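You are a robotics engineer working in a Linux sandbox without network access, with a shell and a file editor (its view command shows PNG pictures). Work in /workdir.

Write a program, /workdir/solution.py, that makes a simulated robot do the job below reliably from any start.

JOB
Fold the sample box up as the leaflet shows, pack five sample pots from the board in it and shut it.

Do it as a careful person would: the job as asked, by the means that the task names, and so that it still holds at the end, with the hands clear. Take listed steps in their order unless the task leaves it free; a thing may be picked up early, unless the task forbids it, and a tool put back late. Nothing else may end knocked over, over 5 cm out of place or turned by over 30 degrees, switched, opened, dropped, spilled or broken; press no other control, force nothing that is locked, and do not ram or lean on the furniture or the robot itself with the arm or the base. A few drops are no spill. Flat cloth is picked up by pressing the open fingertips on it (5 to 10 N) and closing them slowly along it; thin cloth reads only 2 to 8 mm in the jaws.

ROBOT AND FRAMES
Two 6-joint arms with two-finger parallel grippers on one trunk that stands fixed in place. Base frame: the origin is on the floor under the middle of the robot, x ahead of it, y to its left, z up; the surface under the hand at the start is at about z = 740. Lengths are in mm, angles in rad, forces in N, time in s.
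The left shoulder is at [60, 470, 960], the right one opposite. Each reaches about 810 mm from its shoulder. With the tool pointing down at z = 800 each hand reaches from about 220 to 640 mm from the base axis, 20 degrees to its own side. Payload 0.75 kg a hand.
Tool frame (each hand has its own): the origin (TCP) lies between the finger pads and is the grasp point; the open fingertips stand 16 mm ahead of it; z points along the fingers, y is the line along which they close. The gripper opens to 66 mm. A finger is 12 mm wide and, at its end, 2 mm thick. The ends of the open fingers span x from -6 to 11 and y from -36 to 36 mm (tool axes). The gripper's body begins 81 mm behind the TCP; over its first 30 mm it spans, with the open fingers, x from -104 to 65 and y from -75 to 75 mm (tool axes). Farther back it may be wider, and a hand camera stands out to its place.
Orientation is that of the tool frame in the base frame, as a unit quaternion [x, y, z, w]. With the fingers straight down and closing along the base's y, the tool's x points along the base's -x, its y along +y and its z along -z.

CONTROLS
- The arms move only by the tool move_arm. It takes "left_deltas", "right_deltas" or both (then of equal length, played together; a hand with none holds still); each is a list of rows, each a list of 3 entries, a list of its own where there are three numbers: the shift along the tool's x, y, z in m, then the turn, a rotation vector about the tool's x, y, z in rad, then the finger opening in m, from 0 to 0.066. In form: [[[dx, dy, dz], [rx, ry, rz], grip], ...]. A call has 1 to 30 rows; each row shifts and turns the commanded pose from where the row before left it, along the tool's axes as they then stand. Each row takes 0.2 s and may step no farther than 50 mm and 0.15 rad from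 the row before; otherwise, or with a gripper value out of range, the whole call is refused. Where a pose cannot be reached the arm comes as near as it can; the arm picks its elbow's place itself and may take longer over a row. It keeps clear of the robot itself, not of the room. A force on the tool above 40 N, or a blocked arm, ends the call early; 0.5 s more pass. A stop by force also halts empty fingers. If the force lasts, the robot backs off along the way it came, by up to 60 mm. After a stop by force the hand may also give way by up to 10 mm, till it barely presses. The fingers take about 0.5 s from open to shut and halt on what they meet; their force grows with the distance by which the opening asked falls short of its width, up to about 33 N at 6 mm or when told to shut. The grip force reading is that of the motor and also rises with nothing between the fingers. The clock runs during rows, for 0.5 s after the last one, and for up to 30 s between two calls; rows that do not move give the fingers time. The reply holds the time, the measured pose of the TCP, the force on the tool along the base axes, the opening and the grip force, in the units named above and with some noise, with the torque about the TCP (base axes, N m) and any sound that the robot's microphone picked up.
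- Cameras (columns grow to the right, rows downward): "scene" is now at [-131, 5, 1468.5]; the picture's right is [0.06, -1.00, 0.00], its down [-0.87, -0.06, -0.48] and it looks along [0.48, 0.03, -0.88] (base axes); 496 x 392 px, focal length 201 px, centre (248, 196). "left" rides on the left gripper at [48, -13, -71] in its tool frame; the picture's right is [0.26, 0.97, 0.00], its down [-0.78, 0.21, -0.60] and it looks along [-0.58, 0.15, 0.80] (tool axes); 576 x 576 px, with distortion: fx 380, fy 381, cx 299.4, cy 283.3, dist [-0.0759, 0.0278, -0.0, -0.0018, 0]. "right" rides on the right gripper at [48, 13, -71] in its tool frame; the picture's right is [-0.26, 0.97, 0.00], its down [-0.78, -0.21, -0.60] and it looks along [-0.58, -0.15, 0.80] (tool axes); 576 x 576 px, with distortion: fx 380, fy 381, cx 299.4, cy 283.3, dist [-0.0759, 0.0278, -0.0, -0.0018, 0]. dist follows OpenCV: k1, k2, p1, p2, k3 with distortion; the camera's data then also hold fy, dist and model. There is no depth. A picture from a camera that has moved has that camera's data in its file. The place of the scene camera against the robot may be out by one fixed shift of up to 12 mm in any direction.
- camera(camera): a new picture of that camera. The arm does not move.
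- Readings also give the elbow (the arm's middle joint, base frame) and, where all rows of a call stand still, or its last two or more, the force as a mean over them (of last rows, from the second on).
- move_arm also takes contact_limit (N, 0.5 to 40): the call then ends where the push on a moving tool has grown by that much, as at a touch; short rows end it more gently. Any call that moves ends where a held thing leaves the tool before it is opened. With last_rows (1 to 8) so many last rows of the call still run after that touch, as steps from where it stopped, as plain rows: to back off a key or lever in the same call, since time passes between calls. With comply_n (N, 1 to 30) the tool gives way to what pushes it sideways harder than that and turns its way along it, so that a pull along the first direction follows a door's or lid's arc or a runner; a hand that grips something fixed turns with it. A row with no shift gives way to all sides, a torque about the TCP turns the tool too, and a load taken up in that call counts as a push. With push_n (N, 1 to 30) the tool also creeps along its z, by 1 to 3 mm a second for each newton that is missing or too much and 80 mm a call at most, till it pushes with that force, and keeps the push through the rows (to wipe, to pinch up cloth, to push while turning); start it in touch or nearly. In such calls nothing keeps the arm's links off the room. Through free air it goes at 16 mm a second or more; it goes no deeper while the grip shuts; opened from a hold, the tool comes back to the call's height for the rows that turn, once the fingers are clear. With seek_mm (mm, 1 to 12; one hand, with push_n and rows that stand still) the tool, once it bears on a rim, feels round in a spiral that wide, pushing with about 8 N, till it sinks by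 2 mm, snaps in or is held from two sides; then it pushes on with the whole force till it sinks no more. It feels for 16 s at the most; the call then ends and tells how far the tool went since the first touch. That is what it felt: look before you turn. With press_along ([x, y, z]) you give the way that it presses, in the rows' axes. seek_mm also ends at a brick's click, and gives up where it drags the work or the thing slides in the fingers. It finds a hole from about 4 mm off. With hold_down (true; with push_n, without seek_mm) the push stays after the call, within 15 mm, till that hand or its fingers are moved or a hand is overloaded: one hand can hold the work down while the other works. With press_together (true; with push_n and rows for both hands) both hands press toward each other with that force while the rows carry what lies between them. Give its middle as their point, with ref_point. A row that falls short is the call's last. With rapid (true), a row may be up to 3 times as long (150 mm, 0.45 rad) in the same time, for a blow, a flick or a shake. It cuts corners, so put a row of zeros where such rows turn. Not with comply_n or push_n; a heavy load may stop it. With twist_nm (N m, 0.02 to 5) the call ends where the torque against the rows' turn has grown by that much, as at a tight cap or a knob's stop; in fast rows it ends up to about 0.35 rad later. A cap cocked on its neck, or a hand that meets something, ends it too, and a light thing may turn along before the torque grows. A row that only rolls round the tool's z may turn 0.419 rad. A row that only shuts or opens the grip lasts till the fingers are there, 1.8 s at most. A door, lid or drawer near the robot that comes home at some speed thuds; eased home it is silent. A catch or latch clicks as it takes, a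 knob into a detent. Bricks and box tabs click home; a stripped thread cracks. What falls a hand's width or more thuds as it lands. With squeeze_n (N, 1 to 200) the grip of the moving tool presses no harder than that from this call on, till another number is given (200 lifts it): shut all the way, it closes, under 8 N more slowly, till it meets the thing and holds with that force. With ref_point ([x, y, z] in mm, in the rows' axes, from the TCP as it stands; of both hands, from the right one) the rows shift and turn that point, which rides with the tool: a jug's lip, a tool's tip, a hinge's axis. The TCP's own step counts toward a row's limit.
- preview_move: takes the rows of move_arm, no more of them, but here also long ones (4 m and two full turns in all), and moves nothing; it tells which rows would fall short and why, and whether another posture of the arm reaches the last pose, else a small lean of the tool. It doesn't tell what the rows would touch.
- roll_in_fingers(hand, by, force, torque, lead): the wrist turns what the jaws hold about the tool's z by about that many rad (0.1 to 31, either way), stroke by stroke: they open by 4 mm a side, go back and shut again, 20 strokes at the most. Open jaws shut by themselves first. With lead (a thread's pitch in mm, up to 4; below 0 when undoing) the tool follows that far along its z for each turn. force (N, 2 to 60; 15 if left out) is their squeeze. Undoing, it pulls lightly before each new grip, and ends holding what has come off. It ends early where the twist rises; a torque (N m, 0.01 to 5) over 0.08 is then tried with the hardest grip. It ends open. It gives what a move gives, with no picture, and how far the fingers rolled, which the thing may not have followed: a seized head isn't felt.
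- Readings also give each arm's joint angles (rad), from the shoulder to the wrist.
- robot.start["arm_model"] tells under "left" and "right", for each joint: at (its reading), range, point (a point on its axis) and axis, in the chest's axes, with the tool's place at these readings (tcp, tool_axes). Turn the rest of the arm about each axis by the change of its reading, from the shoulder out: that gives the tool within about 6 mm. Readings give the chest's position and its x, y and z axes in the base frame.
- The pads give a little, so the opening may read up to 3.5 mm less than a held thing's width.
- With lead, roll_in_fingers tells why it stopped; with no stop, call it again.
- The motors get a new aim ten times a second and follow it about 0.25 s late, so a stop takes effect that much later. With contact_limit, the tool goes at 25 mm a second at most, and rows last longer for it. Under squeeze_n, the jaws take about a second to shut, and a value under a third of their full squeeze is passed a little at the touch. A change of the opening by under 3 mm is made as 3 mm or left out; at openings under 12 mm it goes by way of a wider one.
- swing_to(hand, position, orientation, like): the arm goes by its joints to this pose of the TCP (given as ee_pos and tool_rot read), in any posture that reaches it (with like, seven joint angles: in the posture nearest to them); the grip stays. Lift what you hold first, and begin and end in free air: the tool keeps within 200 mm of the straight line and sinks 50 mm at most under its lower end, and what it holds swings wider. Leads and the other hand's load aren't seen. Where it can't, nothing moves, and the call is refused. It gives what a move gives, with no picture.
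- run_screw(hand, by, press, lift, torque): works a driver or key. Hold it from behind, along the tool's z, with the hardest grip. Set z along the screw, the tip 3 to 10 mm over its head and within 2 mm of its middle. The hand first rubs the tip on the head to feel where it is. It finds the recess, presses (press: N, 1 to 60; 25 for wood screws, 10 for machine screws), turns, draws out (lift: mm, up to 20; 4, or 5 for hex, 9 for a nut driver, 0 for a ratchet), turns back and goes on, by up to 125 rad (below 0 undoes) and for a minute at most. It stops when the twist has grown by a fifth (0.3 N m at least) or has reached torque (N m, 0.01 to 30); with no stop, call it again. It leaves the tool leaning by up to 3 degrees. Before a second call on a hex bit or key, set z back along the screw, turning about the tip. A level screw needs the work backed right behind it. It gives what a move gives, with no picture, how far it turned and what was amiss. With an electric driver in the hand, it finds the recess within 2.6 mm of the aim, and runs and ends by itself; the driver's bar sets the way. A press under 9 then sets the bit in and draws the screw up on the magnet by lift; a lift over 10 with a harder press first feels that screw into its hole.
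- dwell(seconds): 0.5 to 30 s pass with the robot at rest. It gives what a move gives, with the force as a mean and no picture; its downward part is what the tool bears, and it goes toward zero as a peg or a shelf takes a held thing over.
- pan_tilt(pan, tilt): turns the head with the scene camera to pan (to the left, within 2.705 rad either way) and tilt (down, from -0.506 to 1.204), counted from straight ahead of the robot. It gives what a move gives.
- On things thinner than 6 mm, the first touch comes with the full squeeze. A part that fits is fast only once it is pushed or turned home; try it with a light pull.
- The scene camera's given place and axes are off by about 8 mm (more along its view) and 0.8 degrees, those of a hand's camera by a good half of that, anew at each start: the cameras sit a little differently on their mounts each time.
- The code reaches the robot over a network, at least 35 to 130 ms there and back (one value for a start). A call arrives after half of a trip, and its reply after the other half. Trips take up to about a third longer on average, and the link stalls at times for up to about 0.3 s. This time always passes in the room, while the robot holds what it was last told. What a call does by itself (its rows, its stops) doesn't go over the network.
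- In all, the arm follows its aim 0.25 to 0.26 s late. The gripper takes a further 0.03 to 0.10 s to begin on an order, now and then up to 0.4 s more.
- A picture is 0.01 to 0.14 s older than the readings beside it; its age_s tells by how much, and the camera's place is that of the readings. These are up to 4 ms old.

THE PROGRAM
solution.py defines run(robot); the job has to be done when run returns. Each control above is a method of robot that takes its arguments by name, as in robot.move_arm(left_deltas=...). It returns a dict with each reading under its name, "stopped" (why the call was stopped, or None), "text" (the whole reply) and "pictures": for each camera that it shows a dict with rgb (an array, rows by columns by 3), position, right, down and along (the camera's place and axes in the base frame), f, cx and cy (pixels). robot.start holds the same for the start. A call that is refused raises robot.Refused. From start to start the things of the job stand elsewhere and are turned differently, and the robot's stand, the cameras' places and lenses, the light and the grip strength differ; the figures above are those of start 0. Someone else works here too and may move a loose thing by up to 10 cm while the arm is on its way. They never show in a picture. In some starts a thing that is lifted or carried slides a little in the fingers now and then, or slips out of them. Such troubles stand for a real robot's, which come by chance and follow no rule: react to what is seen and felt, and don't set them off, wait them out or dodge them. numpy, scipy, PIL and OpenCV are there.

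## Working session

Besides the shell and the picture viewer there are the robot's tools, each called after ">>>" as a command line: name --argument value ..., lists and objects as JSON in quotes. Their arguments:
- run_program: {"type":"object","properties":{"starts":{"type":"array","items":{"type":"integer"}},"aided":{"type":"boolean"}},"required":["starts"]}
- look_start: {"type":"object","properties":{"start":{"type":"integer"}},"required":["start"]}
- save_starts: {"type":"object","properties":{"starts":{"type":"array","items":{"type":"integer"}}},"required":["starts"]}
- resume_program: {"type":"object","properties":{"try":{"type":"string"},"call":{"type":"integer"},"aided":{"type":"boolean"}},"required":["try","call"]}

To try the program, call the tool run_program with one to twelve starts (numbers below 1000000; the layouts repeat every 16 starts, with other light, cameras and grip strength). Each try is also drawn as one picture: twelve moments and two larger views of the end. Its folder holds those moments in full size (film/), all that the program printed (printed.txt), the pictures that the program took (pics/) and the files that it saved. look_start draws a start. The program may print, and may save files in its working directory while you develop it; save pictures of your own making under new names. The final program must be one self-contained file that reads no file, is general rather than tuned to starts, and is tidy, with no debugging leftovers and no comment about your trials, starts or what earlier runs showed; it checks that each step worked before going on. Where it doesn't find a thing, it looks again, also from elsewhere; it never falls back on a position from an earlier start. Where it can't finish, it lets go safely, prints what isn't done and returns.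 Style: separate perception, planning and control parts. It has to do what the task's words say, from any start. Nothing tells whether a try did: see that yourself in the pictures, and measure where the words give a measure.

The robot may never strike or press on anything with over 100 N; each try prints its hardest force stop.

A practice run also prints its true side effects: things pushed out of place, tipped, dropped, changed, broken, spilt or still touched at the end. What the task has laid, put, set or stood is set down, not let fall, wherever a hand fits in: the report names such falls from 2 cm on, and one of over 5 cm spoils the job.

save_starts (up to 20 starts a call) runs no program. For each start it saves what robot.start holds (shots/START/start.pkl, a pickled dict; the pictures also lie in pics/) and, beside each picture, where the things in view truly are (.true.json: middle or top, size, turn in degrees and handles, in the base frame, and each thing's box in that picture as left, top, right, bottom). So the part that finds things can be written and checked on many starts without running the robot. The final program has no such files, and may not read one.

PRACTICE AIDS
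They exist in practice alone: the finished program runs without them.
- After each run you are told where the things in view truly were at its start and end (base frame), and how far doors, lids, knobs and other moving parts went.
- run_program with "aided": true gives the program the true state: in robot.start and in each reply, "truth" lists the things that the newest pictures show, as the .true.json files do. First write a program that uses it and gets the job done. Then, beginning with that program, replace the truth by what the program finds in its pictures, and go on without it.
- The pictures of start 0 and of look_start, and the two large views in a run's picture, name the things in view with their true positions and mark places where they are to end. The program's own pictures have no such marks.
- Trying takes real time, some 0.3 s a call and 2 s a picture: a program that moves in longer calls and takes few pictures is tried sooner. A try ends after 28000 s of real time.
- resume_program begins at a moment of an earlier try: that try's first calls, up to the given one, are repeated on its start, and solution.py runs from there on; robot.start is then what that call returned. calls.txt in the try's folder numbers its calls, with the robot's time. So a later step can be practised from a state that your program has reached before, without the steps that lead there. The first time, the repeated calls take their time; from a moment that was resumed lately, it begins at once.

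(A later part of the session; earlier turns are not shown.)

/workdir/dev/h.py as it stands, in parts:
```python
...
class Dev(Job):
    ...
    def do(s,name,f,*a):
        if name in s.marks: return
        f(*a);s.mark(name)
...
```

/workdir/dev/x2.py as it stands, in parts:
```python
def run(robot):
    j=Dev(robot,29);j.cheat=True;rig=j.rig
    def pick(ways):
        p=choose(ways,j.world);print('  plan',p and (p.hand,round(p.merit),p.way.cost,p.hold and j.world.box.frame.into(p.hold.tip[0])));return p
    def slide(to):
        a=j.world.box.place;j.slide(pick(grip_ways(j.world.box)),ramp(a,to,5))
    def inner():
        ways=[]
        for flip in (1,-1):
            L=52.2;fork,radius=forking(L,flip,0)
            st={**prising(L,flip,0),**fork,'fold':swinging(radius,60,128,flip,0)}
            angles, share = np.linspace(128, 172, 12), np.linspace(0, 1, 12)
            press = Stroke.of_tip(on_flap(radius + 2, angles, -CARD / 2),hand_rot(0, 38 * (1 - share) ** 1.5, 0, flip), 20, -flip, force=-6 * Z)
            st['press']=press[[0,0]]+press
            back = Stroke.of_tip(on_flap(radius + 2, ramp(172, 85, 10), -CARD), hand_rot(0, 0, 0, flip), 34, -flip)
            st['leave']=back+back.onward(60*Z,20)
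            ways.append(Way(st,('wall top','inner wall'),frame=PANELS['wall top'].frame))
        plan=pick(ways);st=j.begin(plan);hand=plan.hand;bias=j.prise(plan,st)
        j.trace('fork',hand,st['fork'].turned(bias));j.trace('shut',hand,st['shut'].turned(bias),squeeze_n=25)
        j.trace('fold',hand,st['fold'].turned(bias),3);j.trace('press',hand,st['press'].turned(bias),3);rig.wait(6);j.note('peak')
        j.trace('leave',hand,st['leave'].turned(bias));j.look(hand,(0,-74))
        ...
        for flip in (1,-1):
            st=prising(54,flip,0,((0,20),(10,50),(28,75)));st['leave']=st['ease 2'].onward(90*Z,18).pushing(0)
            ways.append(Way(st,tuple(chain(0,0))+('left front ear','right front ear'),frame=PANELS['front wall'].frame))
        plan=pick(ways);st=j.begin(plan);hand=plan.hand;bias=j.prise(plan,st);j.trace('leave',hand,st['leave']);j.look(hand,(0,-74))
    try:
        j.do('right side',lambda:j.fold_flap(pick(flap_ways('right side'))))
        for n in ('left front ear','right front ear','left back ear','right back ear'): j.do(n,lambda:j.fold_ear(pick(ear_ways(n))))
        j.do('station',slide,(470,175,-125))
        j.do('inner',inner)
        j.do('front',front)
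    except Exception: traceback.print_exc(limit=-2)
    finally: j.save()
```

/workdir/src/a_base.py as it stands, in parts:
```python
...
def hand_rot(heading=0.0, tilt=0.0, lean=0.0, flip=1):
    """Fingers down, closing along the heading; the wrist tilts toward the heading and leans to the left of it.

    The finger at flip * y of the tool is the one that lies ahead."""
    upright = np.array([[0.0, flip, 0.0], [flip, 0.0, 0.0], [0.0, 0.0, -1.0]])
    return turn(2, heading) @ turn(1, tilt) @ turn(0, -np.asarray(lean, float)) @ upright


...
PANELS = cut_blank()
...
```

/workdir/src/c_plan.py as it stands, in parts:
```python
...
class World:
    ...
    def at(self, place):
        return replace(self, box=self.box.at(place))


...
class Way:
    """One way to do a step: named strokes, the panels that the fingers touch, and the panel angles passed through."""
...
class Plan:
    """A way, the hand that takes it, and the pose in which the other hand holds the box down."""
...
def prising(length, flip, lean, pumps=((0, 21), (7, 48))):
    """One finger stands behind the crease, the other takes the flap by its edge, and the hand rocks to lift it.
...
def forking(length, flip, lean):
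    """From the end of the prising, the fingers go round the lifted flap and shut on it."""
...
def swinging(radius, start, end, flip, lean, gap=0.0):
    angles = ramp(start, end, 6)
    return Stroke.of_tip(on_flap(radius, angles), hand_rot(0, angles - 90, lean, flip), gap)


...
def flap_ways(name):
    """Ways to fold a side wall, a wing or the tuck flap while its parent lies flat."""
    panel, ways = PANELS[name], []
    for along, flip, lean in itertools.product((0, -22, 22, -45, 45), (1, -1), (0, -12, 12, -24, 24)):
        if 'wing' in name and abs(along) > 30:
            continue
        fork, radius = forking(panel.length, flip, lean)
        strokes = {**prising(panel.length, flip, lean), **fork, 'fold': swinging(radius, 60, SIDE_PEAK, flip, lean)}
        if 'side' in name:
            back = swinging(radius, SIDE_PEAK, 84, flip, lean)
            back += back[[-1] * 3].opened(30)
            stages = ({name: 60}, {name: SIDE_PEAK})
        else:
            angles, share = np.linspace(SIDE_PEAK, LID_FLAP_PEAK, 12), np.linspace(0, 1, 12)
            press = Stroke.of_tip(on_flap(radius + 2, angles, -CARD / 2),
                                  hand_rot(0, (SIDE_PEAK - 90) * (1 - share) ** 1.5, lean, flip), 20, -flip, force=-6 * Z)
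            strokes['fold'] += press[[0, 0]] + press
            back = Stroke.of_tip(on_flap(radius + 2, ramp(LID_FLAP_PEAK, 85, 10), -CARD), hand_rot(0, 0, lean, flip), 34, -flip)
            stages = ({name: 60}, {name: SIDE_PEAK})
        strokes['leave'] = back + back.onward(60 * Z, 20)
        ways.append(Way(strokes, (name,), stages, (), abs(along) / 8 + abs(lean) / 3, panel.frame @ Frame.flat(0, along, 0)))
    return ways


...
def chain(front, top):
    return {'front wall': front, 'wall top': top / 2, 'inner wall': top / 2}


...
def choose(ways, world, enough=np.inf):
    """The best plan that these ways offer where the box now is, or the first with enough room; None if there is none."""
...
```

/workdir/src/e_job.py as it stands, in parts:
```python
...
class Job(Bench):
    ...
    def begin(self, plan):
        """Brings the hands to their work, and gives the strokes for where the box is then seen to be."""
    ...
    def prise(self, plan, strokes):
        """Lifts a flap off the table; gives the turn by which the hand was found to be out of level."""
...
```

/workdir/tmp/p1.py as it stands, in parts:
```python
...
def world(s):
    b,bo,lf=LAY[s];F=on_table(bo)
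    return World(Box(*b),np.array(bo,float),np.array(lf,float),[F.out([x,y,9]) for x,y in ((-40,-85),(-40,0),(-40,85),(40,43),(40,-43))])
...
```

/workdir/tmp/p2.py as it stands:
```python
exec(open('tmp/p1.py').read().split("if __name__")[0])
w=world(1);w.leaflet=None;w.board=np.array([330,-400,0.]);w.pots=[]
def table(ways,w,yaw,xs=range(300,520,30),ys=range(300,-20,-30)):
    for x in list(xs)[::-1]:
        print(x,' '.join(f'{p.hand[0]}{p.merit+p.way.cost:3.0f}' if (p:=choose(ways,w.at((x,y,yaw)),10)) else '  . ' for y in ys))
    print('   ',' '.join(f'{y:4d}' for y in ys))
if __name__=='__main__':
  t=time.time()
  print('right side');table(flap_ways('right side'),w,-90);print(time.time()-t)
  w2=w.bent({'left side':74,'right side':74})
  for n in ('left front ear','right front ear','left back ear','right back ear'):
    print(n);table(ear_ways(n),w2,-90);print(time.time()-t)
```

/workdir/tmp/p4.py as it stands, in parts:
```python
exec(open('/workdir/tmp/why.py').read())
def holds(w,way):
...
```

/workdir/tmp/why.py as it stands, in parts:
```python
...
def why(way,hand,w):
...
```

>>> resume_program --try "029_start1" --call 76 --aided true

```text
start 1: the program ran to its end; ended at 393 s after 84 calls; force stops 0; side effects: none; picture: runs/032_start1/film.png
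truly, at the start (base frame, mm): sample box middle [315.0, 136.0, 741.0], turned -98.0 degrees; sample pot middle [314.0, -292.0, 761.0], turned -177.0 degrees; sample box inside top [316.0, 135.0, 743.0], turned -98.0 degrees; sample pot middle [412.0, -152.0, 761.0], turned 115.0 degrees; sample pot middle [322.0, -141.0, 761.0], turned 132.0 degrees; sample pot middle [363.0, -222.0, 761.0], turned 149.0 degrees; sample pot middle [273.0, -211.0, 761.0], turned 166.0 degrees; sample box right side middle [297.0, 11.0, 741.0], turned to 0.0 degrees (shut 90.0, open 0.0); sample box right back ear middle [395.0, -3.0, 741.0], turned to 0.0 degrees (shut 90.0, open 0.0); sample box back wall middle [413.0, 122.0, 741.0], turned to -0.0 degrees (shut 90.0, open 0.0); sample box right lid wing middle [492.0, -6.0, 741.0], turned to 0.0 degrees (shut 90.0, open 0.0); sample box lid middle [505.0, 109.0, 741.0], turned to 0.0 degrees (shut 90.0, open 0.0); sample box front wall middle [217.0, 149.0, 741.0], turned to -0.0 degrees (shut 90.0, open 0.0); board middle [330.0, -199.0, 744.0], turned 145.0 degrees; sample box left side middle [332.0, 260.0, 741.0], turned to 0.0 degrees (shut 90.0, open 0.0); sample box left back ear middle [429.0, 247.0, 741.0], turned to 0.0 degrees (shut 90.0, open 0.0)
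truly, at the end (base frame, mm): sample box middle [475.0, 179.0, 742.0], turned -125.0 degrees; sample pot middle [314.0, -292.0, 761.0], turned -177.0 degrees; sample box inside top [477.0, 178.0, 743.0], turned -125.0 degrees; sample pot middle [412.0, -152.0, 761.0], turned 115.0 degrees; sample pot middle [322.0, -141.0, 761.0], turned 132.0 degrees; sample pot middle [363.0, -222.0, 761.0], turned 149.0 degrees; sample pot middle [273.0, -211.0, 761.0], turned 166.0 degrees; sample box right front ear middle [361.0, 158.0, 772.0], turned to 67.3 degrees (shut 90.0, open 0.0); sample box left front ear middle [456.0, 293.0, 773.0], turned to 70.7 degrees (shut 90.0, open 0.0); sample box right side middle [414.0, 90.0, 765.0], turned to 74.7 degrees (shut 90.0, open 0.0); sample box left side middle [537.0, 269.0, 765.0], turned to 72.4 degrees (shut 90.0, open 0.0); sample box front wall middle [394.0, 235.0, 742.0], turned to -0.0 degrees (shut 90.0, open 0.0); sample box right back ear middle [493.0, 66.0, 772.0], turned to 72.8 degrees (shut 90.0, open 0.0); sample box left back ear middle [589.0, 203.0, 773.0], turned to 71.2 degrees (shut 90.0, open 0.0); sample box wall top middle [371.0, 251.0, 742.0], turned to 0.2 degrees (shut 90.0, open 0.0); sample box back wall middle [557.0, 123.0, 742.0], turned to 0.0 degrees (shut 90.0, open 0.0)
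truly, parts that move: sample box right side turns from 90 (shut) to 0 (open) degrees: 0 at the start, 0 to 129.3 on the way, 74.7 at the end; sample box right back ear turns from 90 (shut) to 0 (open) degrees: 0 at the start, 0 to 125.3 on the way, 72.8 at the end; sample box back wall turns from 90 (shut) to 0 (open) degrees: -0 at the start, -0.3 to 0.1 on the way, 0 at the end; sample box right lid wing turns from 90 (shut) to 0 (open) degrees: 0 at the start, 0 to 0.1 on the way, 0.1 at the end; sample box lid turns from 90 (shut) to 0 (open) degrees: 0 at the start, 0 to 0 on the way, -0 at the end; sample box front wall turns from 90 (shut) to 0 (open) degrees: -0 at the start, -0 to 0.3 on the way, -0 at the end; sample box left side turns from 90 (shut) to 0 (open) degrees: 0 at the start, 0 to 73.9 on the way, 72.4 at the end; sample box left back ear turns from 90 (shut) to 0 (open) degrees: 0 at the start, 0 to 122.3 on the way, 71.2 at the end
resume s2 192.1 192.2
  plan ('left', 17, 2.75, None)
   fit 79 l [-2.1 -1.3 -0.2] 
   seat -1.5 | [368. 217. -97.] LS:74
   rock 57.0 55.7 | [368. 216. -97.] RS:24 LS:74
   eased | [368. 217. -96.] RS:7 LS:74
   rock 56.6 45.4 | [369. 220. -97.] RS:40 LS:73
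   eased | [370. 222. -97.] RS:17 LS:73
   shut 3.0 | [370. 225. -97.] RS:52 LS:73
   peak | [370. 215. -98.] RS:129 LS:73
   fit 104 l [-1.9 -0.7 -0.5] 
== right side call 104 t 248 [369. 215. -97.] RS:75 LS:73
  plan ('left', 20, 0.0, None)
   fit 107 l [-0.9 -2.7  0.2] 
   down | [369. 215. -97.] RS:75 LS:73
   peak 2.3 | [371. 215. -96.] RS:75 LS:74 LFE:122
   fit 115 l [-1.6 -2.3 -0.6] 
== left front ear call 115 t 276 [373. 216. -96.] RS:75 LS:72 LFE:71
  plan ('left', 20, 0.0, None)
   fit 119 l [-2.4 -1.1 -0.9] 
   down | [373. 216. -96.] RS:75 LS:72 LFE:71
   peak 2.3 | [ 389.  208. -105.] RS:76 RFE:116 LS:72 LFE:71
   fit 127 l [-4.8  2.1  1.5] LS:-4 LFE:-6
== right front ear call 127 t 310 [ 390.  206. -105.] RS:74 RFE:68 LS:72 LFE:71
  plan ('left', 20, 0.0, None)
   fit 131 l [-1.8 -3.3  0. ] 
   down | [ 390.  206. -105.] RS:74 RFE:68 LS:72 LFE:71
   peak 2.3 | [ 388.  208. -106.] RS:74 RFE:68 LS:74 LFE:71 LBE:122
   fit 139 l [-0.8 -3.3  0.4] 
== left back ear call 139 t 343 [ 386.  209. -105.] RS:74 RFE:68 LS:72 LFE:71 LBE:71
  plan ('left', 20, 0.0, None)
   fit 142 l [-3.4 -5.2  0.6] RS:+4
   down | [ 387.  209. -105.] RS:74 RFE:67 LS:72 LFE:71 LBE:71
   peak 2.3 | [ 388.  208. -105.] RS:82 RFE:67 RBE:125 LS:72 LFE:71 LBE:71
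   fit 150 l [-2.3 -1.1 -0.8] 
== right back ear call 150 t 373 [ 383.  206. -105.] RS:75 RFE:67 RBE:73 LS:72 LFE:71 LBE:71
  plan ('left', 20, 0.0, None)
   fit 153 l [-2.9 -2.8 -0. ] 
   held 1.9 | [ 383.  206. -105.] RS:75 RFE:67 RBE:73 LS:72 LFE:71 LBE:71
   fit 160 l [-1.9 -3.1  0.1] LBE:+6
== station call 160 t 393 [ 475.  179. -125.] RS:75 RFE:67 RBE:73 LS:72 LFE:71 LBE:71
  plan None
Traceback (most recent call last):
  File "solution.py", line 1664, in inner
    plan=pick(ways);st=j.begin(plan);hand=plan.hand;bias=j.prise(plan,st)
                       ~~~~~~~^^^^^^
  File "solution.py", line 1463, in begin
    rig, other = self.rig, OTHER[plan.hand]
                                 ^^^^^^^^^
AttributeError: 'NoneType' object has no attribute 'hand'
```

```bash
cd /workdir && python - <<'E'
p='dev/x2.py';s=open(p).read()
s=s.replace("Dev(robot,29)","Dev(robot,32)").replace("        plan=pick(ways);st=j.begin(plan);hand=plan.hand;bias=j.prise(plan,st)\n","        plan=pick(ways) or Plan(ways[0],'left',0);st=j.begin(plan);hand=plan.hand;bias=j.prise(plan,st)\n")
open(p,'w').write(s)
exec(open('/workdir/tmp/why.py').read())
w2=replace(world(1),box=w2.box).at((473,176,-125))
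for flip in (1,-1):
    L=52.2;fork,radius=forking(L,flip,0)
    st={**prising(L,flip,0),**fork,'fold':swinging(radius,60,128,flip,0)}
    why(Way(st,('wall top','inner wall'),frame=PANELS['wall top'].frame),'left',w2)
    st=prising(54,flip,0,((0,20),(10,50),(28,75)))
    why(Way(st,tuple(chain(0,0)),frame=PANELS['front wall'].frame),'left',w2)
E
```

```text
 joint -52.0 rim 71 jump 3.0
   {} table 38.0 []
 joint 2.0 rim 71 jump 0.4
   {} table 24.0 []
 joint -53.0 rim 71 jump 3.1
   {} table 38.0 []
 joint 2.0 rim 71 jump 0.4
   {} table 24.0 []
```

```bash
cd /workdir && python - <<'E'
p='dev/x2.py';s=open(p).read()
s=s.replace("for flip in (1,-1):\n            L=52.2","for flip,lean in itertools.product((1,-1),(0,12,-12,24,-24)):\n            L=52.2")
s=s.replace("forking(L,flip,0)","forking(L,flip,lean)").replace("prising(L,flip,0)","prising(L,flip,lean)").replace("128,flip,0)","128,flip,lean)").replace("** 1.5, 0, flip)","** 1.5, lean, flip)").replace("hand_rot(0, 0, 0, flip)","hand_rot(0, 0, lean, flip)")
s=s.replace("pick(ways) or Plan(ways[0],'left',0)","pick(ways)").replace("        j.do('inner',inner)","        j.do('station2',slide,(480,170,-110))\n        j.do('inner',inner)")
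s=s.replace("frame=PANELS['wall top'].frame","cost=abs(lean)/3,frame=PANELS['wall top'].frame")
open(p,'w').write(s)
exec(open('/workdir/tmp/why.py').read())
for pl in ((473,176,-125),(480,170,-110),(490,130,-115),(490,170,-100)):
  w2=replace(world(1),box=w2.box).at(pl);ways=[]
  for flip,lean in itertools.product((1,-1),(0,12,-12,24,-24)):
    L=52.2;fork,radius=forking(L,flip,lean)
    st={**prising(L,flip,lean),**fork,'fold':swinging(radius,60,128,flip,lean)}
    ways.append(Way(st,('wall top','inner wall'),cost=abs(lean)/3,frame=PANELS['wall top'].frame))
  p=choose(ways,w2);print(pl,p and (p.merit,p.way.cost))
E
```

```text
(473, 176, -125) (np.float64(-2.345635550044353), 8.0)
(480, 170, -110) (16.0, 4.0)
(490, 130, -115) (np.float64(-2.593474761593871), 8.0)
(490, 170, -100) (np.float64(7.559432275571748), 0.0)
```

```bash
cd /workdir && ls && wc -l src/*.py dev/*.py && cat mk.sh && cat src/a_base.py
```

```text
cam.py
dev
edgeres.py
errfit.py
errfit2.py
fing.py
fing2.py
flatfit.py
geo_truth.py
ident.py
ident2.py
ident3.py
ident4.py
kin0.py
lay.py
mk.sh
mm.py
mont.py
mosaic.py
pics
rect.py
runs
servo.py
shape.py
shots
solution.py
src
start0
tmp
   421 src/a_base.py
   463 src/b_vision.py
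   354 src/c_plan.py
   141 src/d_control.py
   189 src/e_job.py
    56 dev/ab.py
    30 dev/collect.py
    28 dev/e1.py
     9 dev/e10.py
    24 dev/e2.py
    20 dev/e3.py
    26 dev/e4.py
    22 dev/e5.py
    15 dev/e6.py
    19 dev/e7.py
    17 dev/e8.py
    19 dev/e9.py
    78 dev/h.py
   131 dev/lib0.py
   110 dev/lib1.py
    18 dev/x1.py
    36 dev/x2.py
  2226 total
#!/bin/bash
cd /workdir; cat src/a_base.py src/b_vision.py src/c_plan.py src/d_control.py src/e_job.py dev/h.py "$@" > solution.py; python -c "exec(open('solution.py').read())"
"""Fold a roll-end sample box, pack five pots in it and shut it.

Parts: geometry, models (arms, hands, box), perception, planning, control, and the job itself.
Lengths are in mm. Joint angles are in rad, all other angles in degrees. The box frame has its origin on the table
under the middle of the base panel, Y toward the lid and X to the right as seen from the front wall.
"""
import functools
import itertools
from dataclasses import dataclass, field, replace

import cv2
import numpy as np
from scipy.sparse import coo_matrix
from scipy.sparse.csgraph import dijkstra
from scipy.spatial.distance import cdist
from scipy.spatial.transform import Rotation


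class Trouble(Exception):
    """A step cannot go on as it was planned."""


# ======================================================================================================================
# Geometry
# ======================================================================================================================

X, Y, Z = np.eye(3)


def sind(angle):
    return np.sin(np.radians(angle))


def cosd(angle):
    return np.cos(np.radians(angle))


def unit(v):
    v = np.asarray(v, float)
    return v / np.maximum(np.linalg.norm(v, axis=-1, keepdims=True), 1e-12)


def spin(axis, angle):
    """Rotation matrices about coordinate axis 0, 1 or 2 for any array of angles in rad."""
    angle = np.asarray(angle, float)
    i, j = (axis + 1) % 3, (axis + 2) % 3
    rot = np.zeros(angle.shape + (3, 3))
    rot[..., axis, axis] = 1
    rot[..., i, i] = rot[..., j, j] = np.cos(angle)
    rot[..., j, i] = np.sin(angle)
    rot[..., i, j] = -rot[..., j, i]
    return rot


def turn(axis, degrees):
    return spin(axis, np.radians(degrees))


def from_rotvec(v):
    return cv2.Rodrigues(np.asarray(v, float))[0]


def to_rotvec(rot):
    return Rotation.from_matrix(rot).as_rotvec()


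def rotate(rot, v):
    return (rot @ np.asarray(v, float)[..., None])[..., 0]


def wrap(degrees):
    return (degrees + 180.0) % 360.0 - 180.0


def vectors(x, y, z):
    return np.stack(np.broadcast_arrays(x, y, z), axis=-1).astype(float)


def ramp(start, end, step):
    """Even values after start, up to and with end, at most step apart."""
    start, end = np.asarray(start, float), np.asarray(end, float)
    count = max(1, int(np.ceil(np.linalg.norm(end - start) / step)))
    return np.linspace(start, end, count + 1)[1:]


def polyline(points, step):
    points = np.asarray(points, float)
    return np.concatenate([points[:1]] + [ramp(a, b, step) for a, b in zip(points, points[1:])])


@dataclass
class Frame:
    origin: np.ndarray
    rot: np.ndarray

    @staticmethod
    def flat(x, y, yaw, z=0.0):
        return Frame(np.array([x, y, z], float), turn(2, yaw))

    @staticmethod
    def of_step(step):
        """The frame that is shifted by the first three numbers and turned by the last three."""
        return Frame(np.array(step[:3], float), from_rotvec(np.radians(step[3:])))

    def __matmul__(self, inner):
        return Frame(self.out(inner.origin), self.rot @ inner.rot)

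    def inverse(self):
        return Frame(self.into(np.zeros(3)), self.rot.T)

    def out(self, points):
        return np.asarray(points, float) @ self.rot.T + self.origin

    def into(self, points):
        return (np.asarray(points, float) - self.origin) @ self.rot


@dataclass
class Solid:
    """A block whose upright edges may be rounded off, up to a cylinder."""
    frame: Frame
    half: tuple
    rounding: float = 0.0

    def distance(self, points):
        beyond = np.abs(self.frame.into(points)) - self.half
        flat = beyond[..., :2] + self.rounding
        side = np.hypot(*np.moveaxis(np.maximum(flat, 0), -1, 0)) + np.minimum(flat.max(-1), 0) - self.rounding
        top = beyond[..., 2]
        return np.hypot(np.maximum(side, 0), np.maximum(top, 0)) + np.minimum(np.maximum(side, top), 0)

    def hides(self, eye, points, margin=0.0):
        start = self.frame.into(eye)
        ray = self.frame.into(points) - start + 1e-9
        half = np.add(self.half, margin)
        one, other = (-half - start) / ray, (half - start) / ray
        return np.maximum(np.minimum(one, other).max(-1), 0) < np.minimum(np.maximum(one, other).min(-1), 1)


# ======================================================================================================================
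# Models: arms and hands
# ======================================================================================================================

HANDS = ('left', 'right')
OTHER = {'left': 'right', 'right': 'left'}
TABLE_Z = 740.0
SHOULDER = {'left': np.array([60.0, 470.0, 960.0]), 'right': np.array([60.0, -470.0, 960.0])}
UPPER_ARM, FOREARM, WRIST_TO_TCP = np.array([59.5, 0.0, 300.0]), 300.0, 199.8
JOINT_RANGE = np.array([[-3.054, 3.054], [-1.815, 1.2217], [0.3, 3.107], [-3.054, 3.054], [0.25, 2.199], [-3.054, 3.054]])
JOINT_STIFFNESS = np.array([75.0, 262.0, 330.0, 70.0, 145.0, 18.0])
FULL_GAP, TIP_AHEAD = 66.0, 16.0
PLINTH = Solid(Frame.flat(-67, 0, 0, 805), (250, 700, 33))


class Arm:
    """Where the links of one arm are, for an array of joint angles."""

    def __init__(self, hand, q):
        q = np.asarray(q, float)
        waist = spin(2, q[..., 0])
        upper = waist @ spin(1, q[..., 1])
        fore = upper @ spin(1, q[..., 2])
        rolled = fore @ spin(2, q[..., 3])
        self.rot = rolled @ spin(1, q[..., 4]) @ spin(2, q[..., 5])
        self.shoulder = np.broadcast_to(SHOULDER[hand], q.shape[:-1] + (3,))
        self.elbow = self.shoulder + upper @ UPPER_ARM
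        self.wrist = self.elbow + fore[..., 2] * FOREARM
        self.tcp = self.wrist + self.rot[..., 2] * WRIST_TO_TCP
        self.axes = np.stack([waist[..., 2], waist[..., 1], waist[..., 1], fore[..., 2], rolled[..., 1],
                              self.rot[..., 2]], axis=-2)
        self.pivots = np.stack([self.shoulder] * 2 + [self.elbow] + [self.wrist] * 3, axis=-2)

    def torques(self, point, force):
        """Joint torques in N m that go with a force at a point of the hand."""
        levers = np.cross(self.axes, point[..., None, :] - self.pivots)
        return (levers * np.asarray(force, float)[..., None, :]).sum(-1) / 1000

    def weight_torques(self):
        fore = self.wrist - self.elbow
        masses = [(0.8, self.shoulder + 0.75 * (self.elbow - self.shoulder), 1), (0.35, self.elbow + 0.35 * fore, 2),
                  (0.42, self.elbow + 0.83 * fore, 3), (0.12, self.wrist + 46 * self.rot[..., 2], 4),
                  (0.75, self.wrist + self.rot @ np.array([-10.0, 0.0, 110.0]), 5)]
        return sum(self.torques(place, -9.81 * mass * Z) * (np.arange(6) <= last) for mass, place, last in masses)

    def balls(self, gap):
        """Centres of the balls that cover fingers, hand and forearm, in the order of BALL_RADII."""
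        hand = hand_balls(gap) @ np.swapaxes(self.rot, -1, -2) + self.tcp[..., None, :]
        fore = self.wrist[..., None, :] + FOREARM_BALLS[:, None] * (self.elbow - self.wrist)[..., None, :]
        return np.concatenate([hand, fore], axis=-2)


def solve_arm(hand, tcp, rot):
    """Joint angles for tool poses, elbow up and wrist bent down. Beyond its length the arm is stretched out."""
    x, y, z = np.moveaxis(tcp - rot[..., 2] * WRIST_TO_TCP - SHOULDER[hand], -1, 0)
    upper, offset = np.linalg.norm(UPPER_ARM), np.arctan2(UPPER_ARM[0], UPPER_ARM[2])
    cosine = np.clip((x * x + y * y + z * z - upper ** 2 - FOREARM ** 2) / (2 * upper * FOREARM), -1, 1)
    bend = np.arccos(cosine)
    waist = np.arctan2(y, x)
    shoulder = np.arctan2(np.hypot(x, y), z) - np.arctan2(FOREARM * np.sin(bend), upper + FOREARM * cosine) - offset
    wrist = np.swapaxes(spin(2, waist) @ spin(1, shoulder + bend + offset), -1, -2) @ rot
    return np.stack([waist, shoulder, bend + offset, np.arctan2(wrist[..., 1, 2], wrist[..., 0, 2]),
                     np.arccos(np.clip(wrist[..., 2, 2], -1, 1)), np.arctan2(wrist[..., 2, 1], -wrist[..., 2, 0])], -1)


def cover_hand():
    """Balls (x, y, z, radius) in the tool frame, for shut fingers, and the finger that each one rides on."""
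    finger = [(x, y, z, r) for xs, y, z, r in [((1, 7), 1.7, 13, 2.6), ((-1, 9), 4, 4, 4), ((-3, 10), 6, -6, 6),
                                               ((-5, 12), 9, -18, 8), ((-10, 3, 16), 13, -33, 10),
                                               ((-16, 2, 19), 16, -48, 12), ((-10, 10), 17, -64, 12)] for x in xs]
    body = [(x, y, -85, 13) for x in (-9, 9) for y in (-64, -43, -21, 0, 21, 43, 64)]
    body += [(x, y, z, 20) for x in (-19, -2) for y in (-13, 13) for z in (-110, -135)]
    body += [(x, y, z, 17) for x, z in ((-97, -113), (-76, -121), (-50, -118)) for y in (-9, 9)]
    body += [(x, y, -84, 14) for x in (32, 52) for y in (-13, 13)]
    body += [(-3, 0, z, 40) for z in (-165, -195)]
    balls = [(x, side * y, z, r) for side in (-1, 1) for x, y, z, r in finger] + body
    return np.array(balls, float), np.repeat([-1.0, 1.0, 0.0], [len(finger), len(finger), len(body)])


HAND_BALLS, BALL_SIDES = cover_hand()
FOREARM_BALLS = np.linspace(0.15, 0.9, 6)
BALL_RADII = np.r_[HAND_BALLS[:, 3], np.full(len(FOREARM_BALLS), 36.0)]
ON_FINGER = np.r_[BALL_SIDES != 0, np.zeros(len(FOREARM_BALLS), bool)]


def hand_balls(gap):
    return HAND_BALLS[:, :3] + np.multiply.outer(np.asarray(gap, float) / 2, BALL_SIDES)[..., None] * Y


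def hand_rot(heading=0.0, tilt=0.0, lean=0.0, flip=1):
    """Fingers down, closing along the heading; the wrist tilts toward the heading and leans to the left of it.

    The finger at flip * y of the tool is the one that lies ahead."""
    upright = np.array([[0.0, flip, 0.0], [flip, 0.0, 0.0], [0.0, 0.0, -1.0]])
    return turn(2, heading) @ turn(1, tilt) @ turn(0, -np.asarray(lean, float)) @ upright


def fingertip(rot, side=0, gap=0.0):
    """In the tool frame, the lowest point of one finger's end (side +-1) or the point between the two (side 0)."""
    return vectors(4 - 5 * np.clip(10 * rot[..., 2, 0], -1, 1), np.multiply(side, gap) / 2, TIP_AHEAD)


@dataclass
class Stroke:
    """Poses of a hand in a row, with the finger gap, the opening to ask for, and the force to exert at the tip."""
    tcp: np.ndarray
    rot: np.ndarray
    tip: np.ndarray
    gap: np.ndarray
    grip: np.ndarray
    force: np.ndarray

    @staticmethod
    def of_tip(points, rot, gap=0.0, side=0, grip=None, force=(0, 0, 0)):
        points, rot = np.atleast_2d(np.asarray(points, float)), np.asarray(rot, float).reshape(-1, 3, 3)
        count = max(len(points), len(rot), np.size(gap), np.size(grip), len(np.atleast_2d(force)))
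        rot, gap = np.broadcast_to(rot, (count, 3, 3)), np.broadcast_to(np.asarray(gap, float), count)
        points = np.broadcast_to(points, (count, 3))
        grip = np.clip(np.broadcast_to(gap if grip is None else grip, count), 0, FULL_GAP)
        return Stroke(points - rotate(rot, fingertip(rot, side, gap)), rot, points, gap, grip,
                      np.broadcast_to(np.asarray(force, float), (count, 3)))

    def __len__(self):
        return len(self.tcp)

    def __add__(self, other):
        return Stroke(*(np.concatenate(pair) for pair in zip(vars(self).values(), vars(other).values())))

    def __getitem__(self, rows):
        rows = [rows] if np.isscalar(rows) else rows
        return Stroke(*(part[rows] for part in vars(self).values()))

    def placed(self, frame):
        return Stroke(frame.out(self.tcp), frame.rot @ self.rot, frame.out(self.tip), self.gap, self.grip,
                      self.force @ frame.rot.T)

    def shifted(self, by):
        return replace(self, tcp=self.tcp + by, tip=self.tip + by)

    def turned(self, rot):
        """The same way of the tip, with the hand turned about it."""
        return replace(self, tcp=self.tip + (self.tcp - self.tip) @ rot.T, rot=rot @ self.rot)

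    def onward(self, by, step):
        """A straight move on from the last pose."""
        shifts = ramp(np.zeros(3), by, step)
        return self[[-1] * len(shifts)].shifted(shifts)

    def pushing(self, force):
        return replace(self, force=np.broadcast_to(np.asarray(force, float), self.force.shape))

    def opened(self, gap):
        return replace(self, gap=np.full(len(self), float(gap)), grip=np.full(len(self), float(gap)))


# ======================================================================================================================
# Models: the box and the things around it
# ======================================================================================================================

CARD = 3.0
SET_SHARE = 0.58
POT_RADIUS, POT_HEIGHT, POT_LID, POT_COUNT = 21.0, 25.0, 9.0, 5
BOARD_HALF = (80.0, 120.0, 4.5)
LEAFLET_SHEET = np.array([(-210, -96.5, 0), (210, -96.5, 0), (210, 40, 265), (-210, 40, 265)])
TAB_SPAN, TAB_LENGTH, SLOT_SPAN, SLOT_ROW = (39, 72), 2.8, (38, 74), (-69.5, -65.5)


@dataclass
class Panel:
    """A panel of the flat blank: its outline, the middle of its crease, and the heading from it to its parent."""
    parent: str
    crease: tuple
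    heading: float
    outline: list

    def __post_init__(self):
        self.outline = np.array(self.outline, float)
        self.frame = Frame.flat(*self.crease, self.heading)
        self.length = -self.frame.into(vectors(*self.outline.T, 0))[:, 0].min()

    def mirrored(self):
        return Panel(self.parent.replace('right', 'left'), (-self.crease[0], self.crease[1]), 180 - self.heading,
                     self.outline[::-1] * (-1, 1))

    def folded(self, angle):
        """The move that takes the flat panel to this angle against its parent."""
        hinge = self.frame.origin + Z * CARD / 2
        rot = self.frame.rot @ turn(1, angle) @ self.frame.rot.T
        return Frame(hinge - rot @ hinge, rot)


def cut_blank():
    def both(half):
        return half + [(-x, y) for x, y in half[::-1]]

    panels = {
        'base': Panel('', (0, 0), 0, both([(101.5, -74), (101.5, 74)])),
        'right side': Panel('base', (101.5, 0), 180, [(101.5, -70.7), (150.8, -70.7), (150.8, 70.8), (101.5, 70.8)]),
        'right front ear': Panel('right side', (126, -70.7), 90,
                                 [(104.2, -70.7), (104.2, -129.8), (139, -129.8), (148.7, -110), (148.7, -70.7)]),
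        'right back ear': Panel('right side', (126, 70.8), -90,
                                [(103.5, 70.8), (148.5, 70.8), (148.5, 108.5), (138.5, 128.6), (103.5, 128.6)]),
        'front wall': Panel('base', (0, -74), 90, both([(102.4, -123.4), (102.4, -74)])),
        'wall top': Panel('front wall', (0, -123.4), 90, both([(98.3, -130.1), (98.5, -123.4)])),
        'inner wall': Panel('wall top', (0, -130.1), 90, both([(96.7, -175.6), (98.3, -130.1)])),
        'back wall': Panel('base', (0, 74), -90, both([(101.3, 74), (101.3, 123.2)])),
        'lid': Panel('back wall', (0, 123.2), -90, both([(96.8, 123.2), (96.8, 261.2)])),
        'right lid wing': Panel('lid', (96.8, 207), 180, [(96.8, 129), (106.5, 133), (115.8, 140.7), (125.7, 153.5),
                                                          (136.4, 174.6), (136.4, 239), (96.8, 253.8)]),
        'lid flap': Panel('lid', (0, 261.5), -90, both([(90.8, 261.5), (79.3, 300)])),
    }
    panels.update({name.replace('right', 'left'): p.mirrored() for name, p in panels.items() if 'right' in name})
    return panels


PANELS = cut_blank()


@dataclass
class Box:
    x: float
    y: float
    yaw: float
    angles: dict = field(default_factory=lambda: dict.fromkeys(list(PANELS)[1:], 0.0))

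    @property
    def frame(self):
        return on_table(self.place)

    @property
    def place(self):
        return np.array([self.x, self.y, self.yaw])

    def at(self, place):
        return Box(*map(float, place), dict(self.angles))

    def bent(self, angles):
        return Box(self.x, self.y, self.yaw, {**self.angles, **angles})

    def panel_frames(self):
        """For each panel, the frame that takes its points in the flat blank to where they now are."""
        frames = {'base': self.frame}
        for name, angle in self.angles.items():
            frames[name] = frames[PANELS[name].parent] @ PANELS[name].folded(angle)
        return frames

    def solids(self):
        result = {}
        for name, frame in self.panel_frames().items():
            low, high = PANELS[name].outline.min(0), PANELS[name].outline.max(0)
            result[name] = Solid(frame @ Frame.flat(*(low + high) / 2, 0, CARD / 2), (*(high - low) / 2, CARD / 2))
        return result

    def raised_solids(self):
        return {name: solid for name, solid in self.solids().items() if solid.frame.origin[2] > TABLE_Z + 1.5 * CARD}

    def rim(self, step):
        """Points along the outlines of all panels."""
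        return np.concatenate([frame.out(polyline(vectors(*np.r_[PANELS[name].outline, PANELS[name].outline[:1]].T,
                                                          CARD / 2), step)[1:])
                               for name, frame in self.panel_frames().items()])


def on_table(place):
    return Frame.flat(*place, TABLE_Z)


def board_solid(place):
    return Solid(on_table(place) @ Frame.flat(0, 0, 0, BOARD_HALF[2]), BOARD_HALF)


def leaflet_solids(place):
    """The leaning sheet and the plate that it stands on."""
    (half, foot, _), (_, top, height) = LEAFLET_SHEET[1:3]
    sheet = Frame(np.array([0, (foot + top) / 2, height / 2]), turn(0, np.degrees(np.arctan2(height, top - foot))))
    return [Solid(on_table(place) @ sheet, (half, np.hypot(height, top - foot) / 2, 2)),
            Solid(on_table(place) @ Frame.flat(0, 0, 0, 10), (half, -foot, 10))]


def pot_solid(foot):
    return Solid(Frame.flat(foot[0], foot[1], 0, foot[2] + POT_HEIGHT / 2), (POT_RADIUS, POT_RADIUS, POT_HEIGHT / 2),
                 POT_RADIUS)
```

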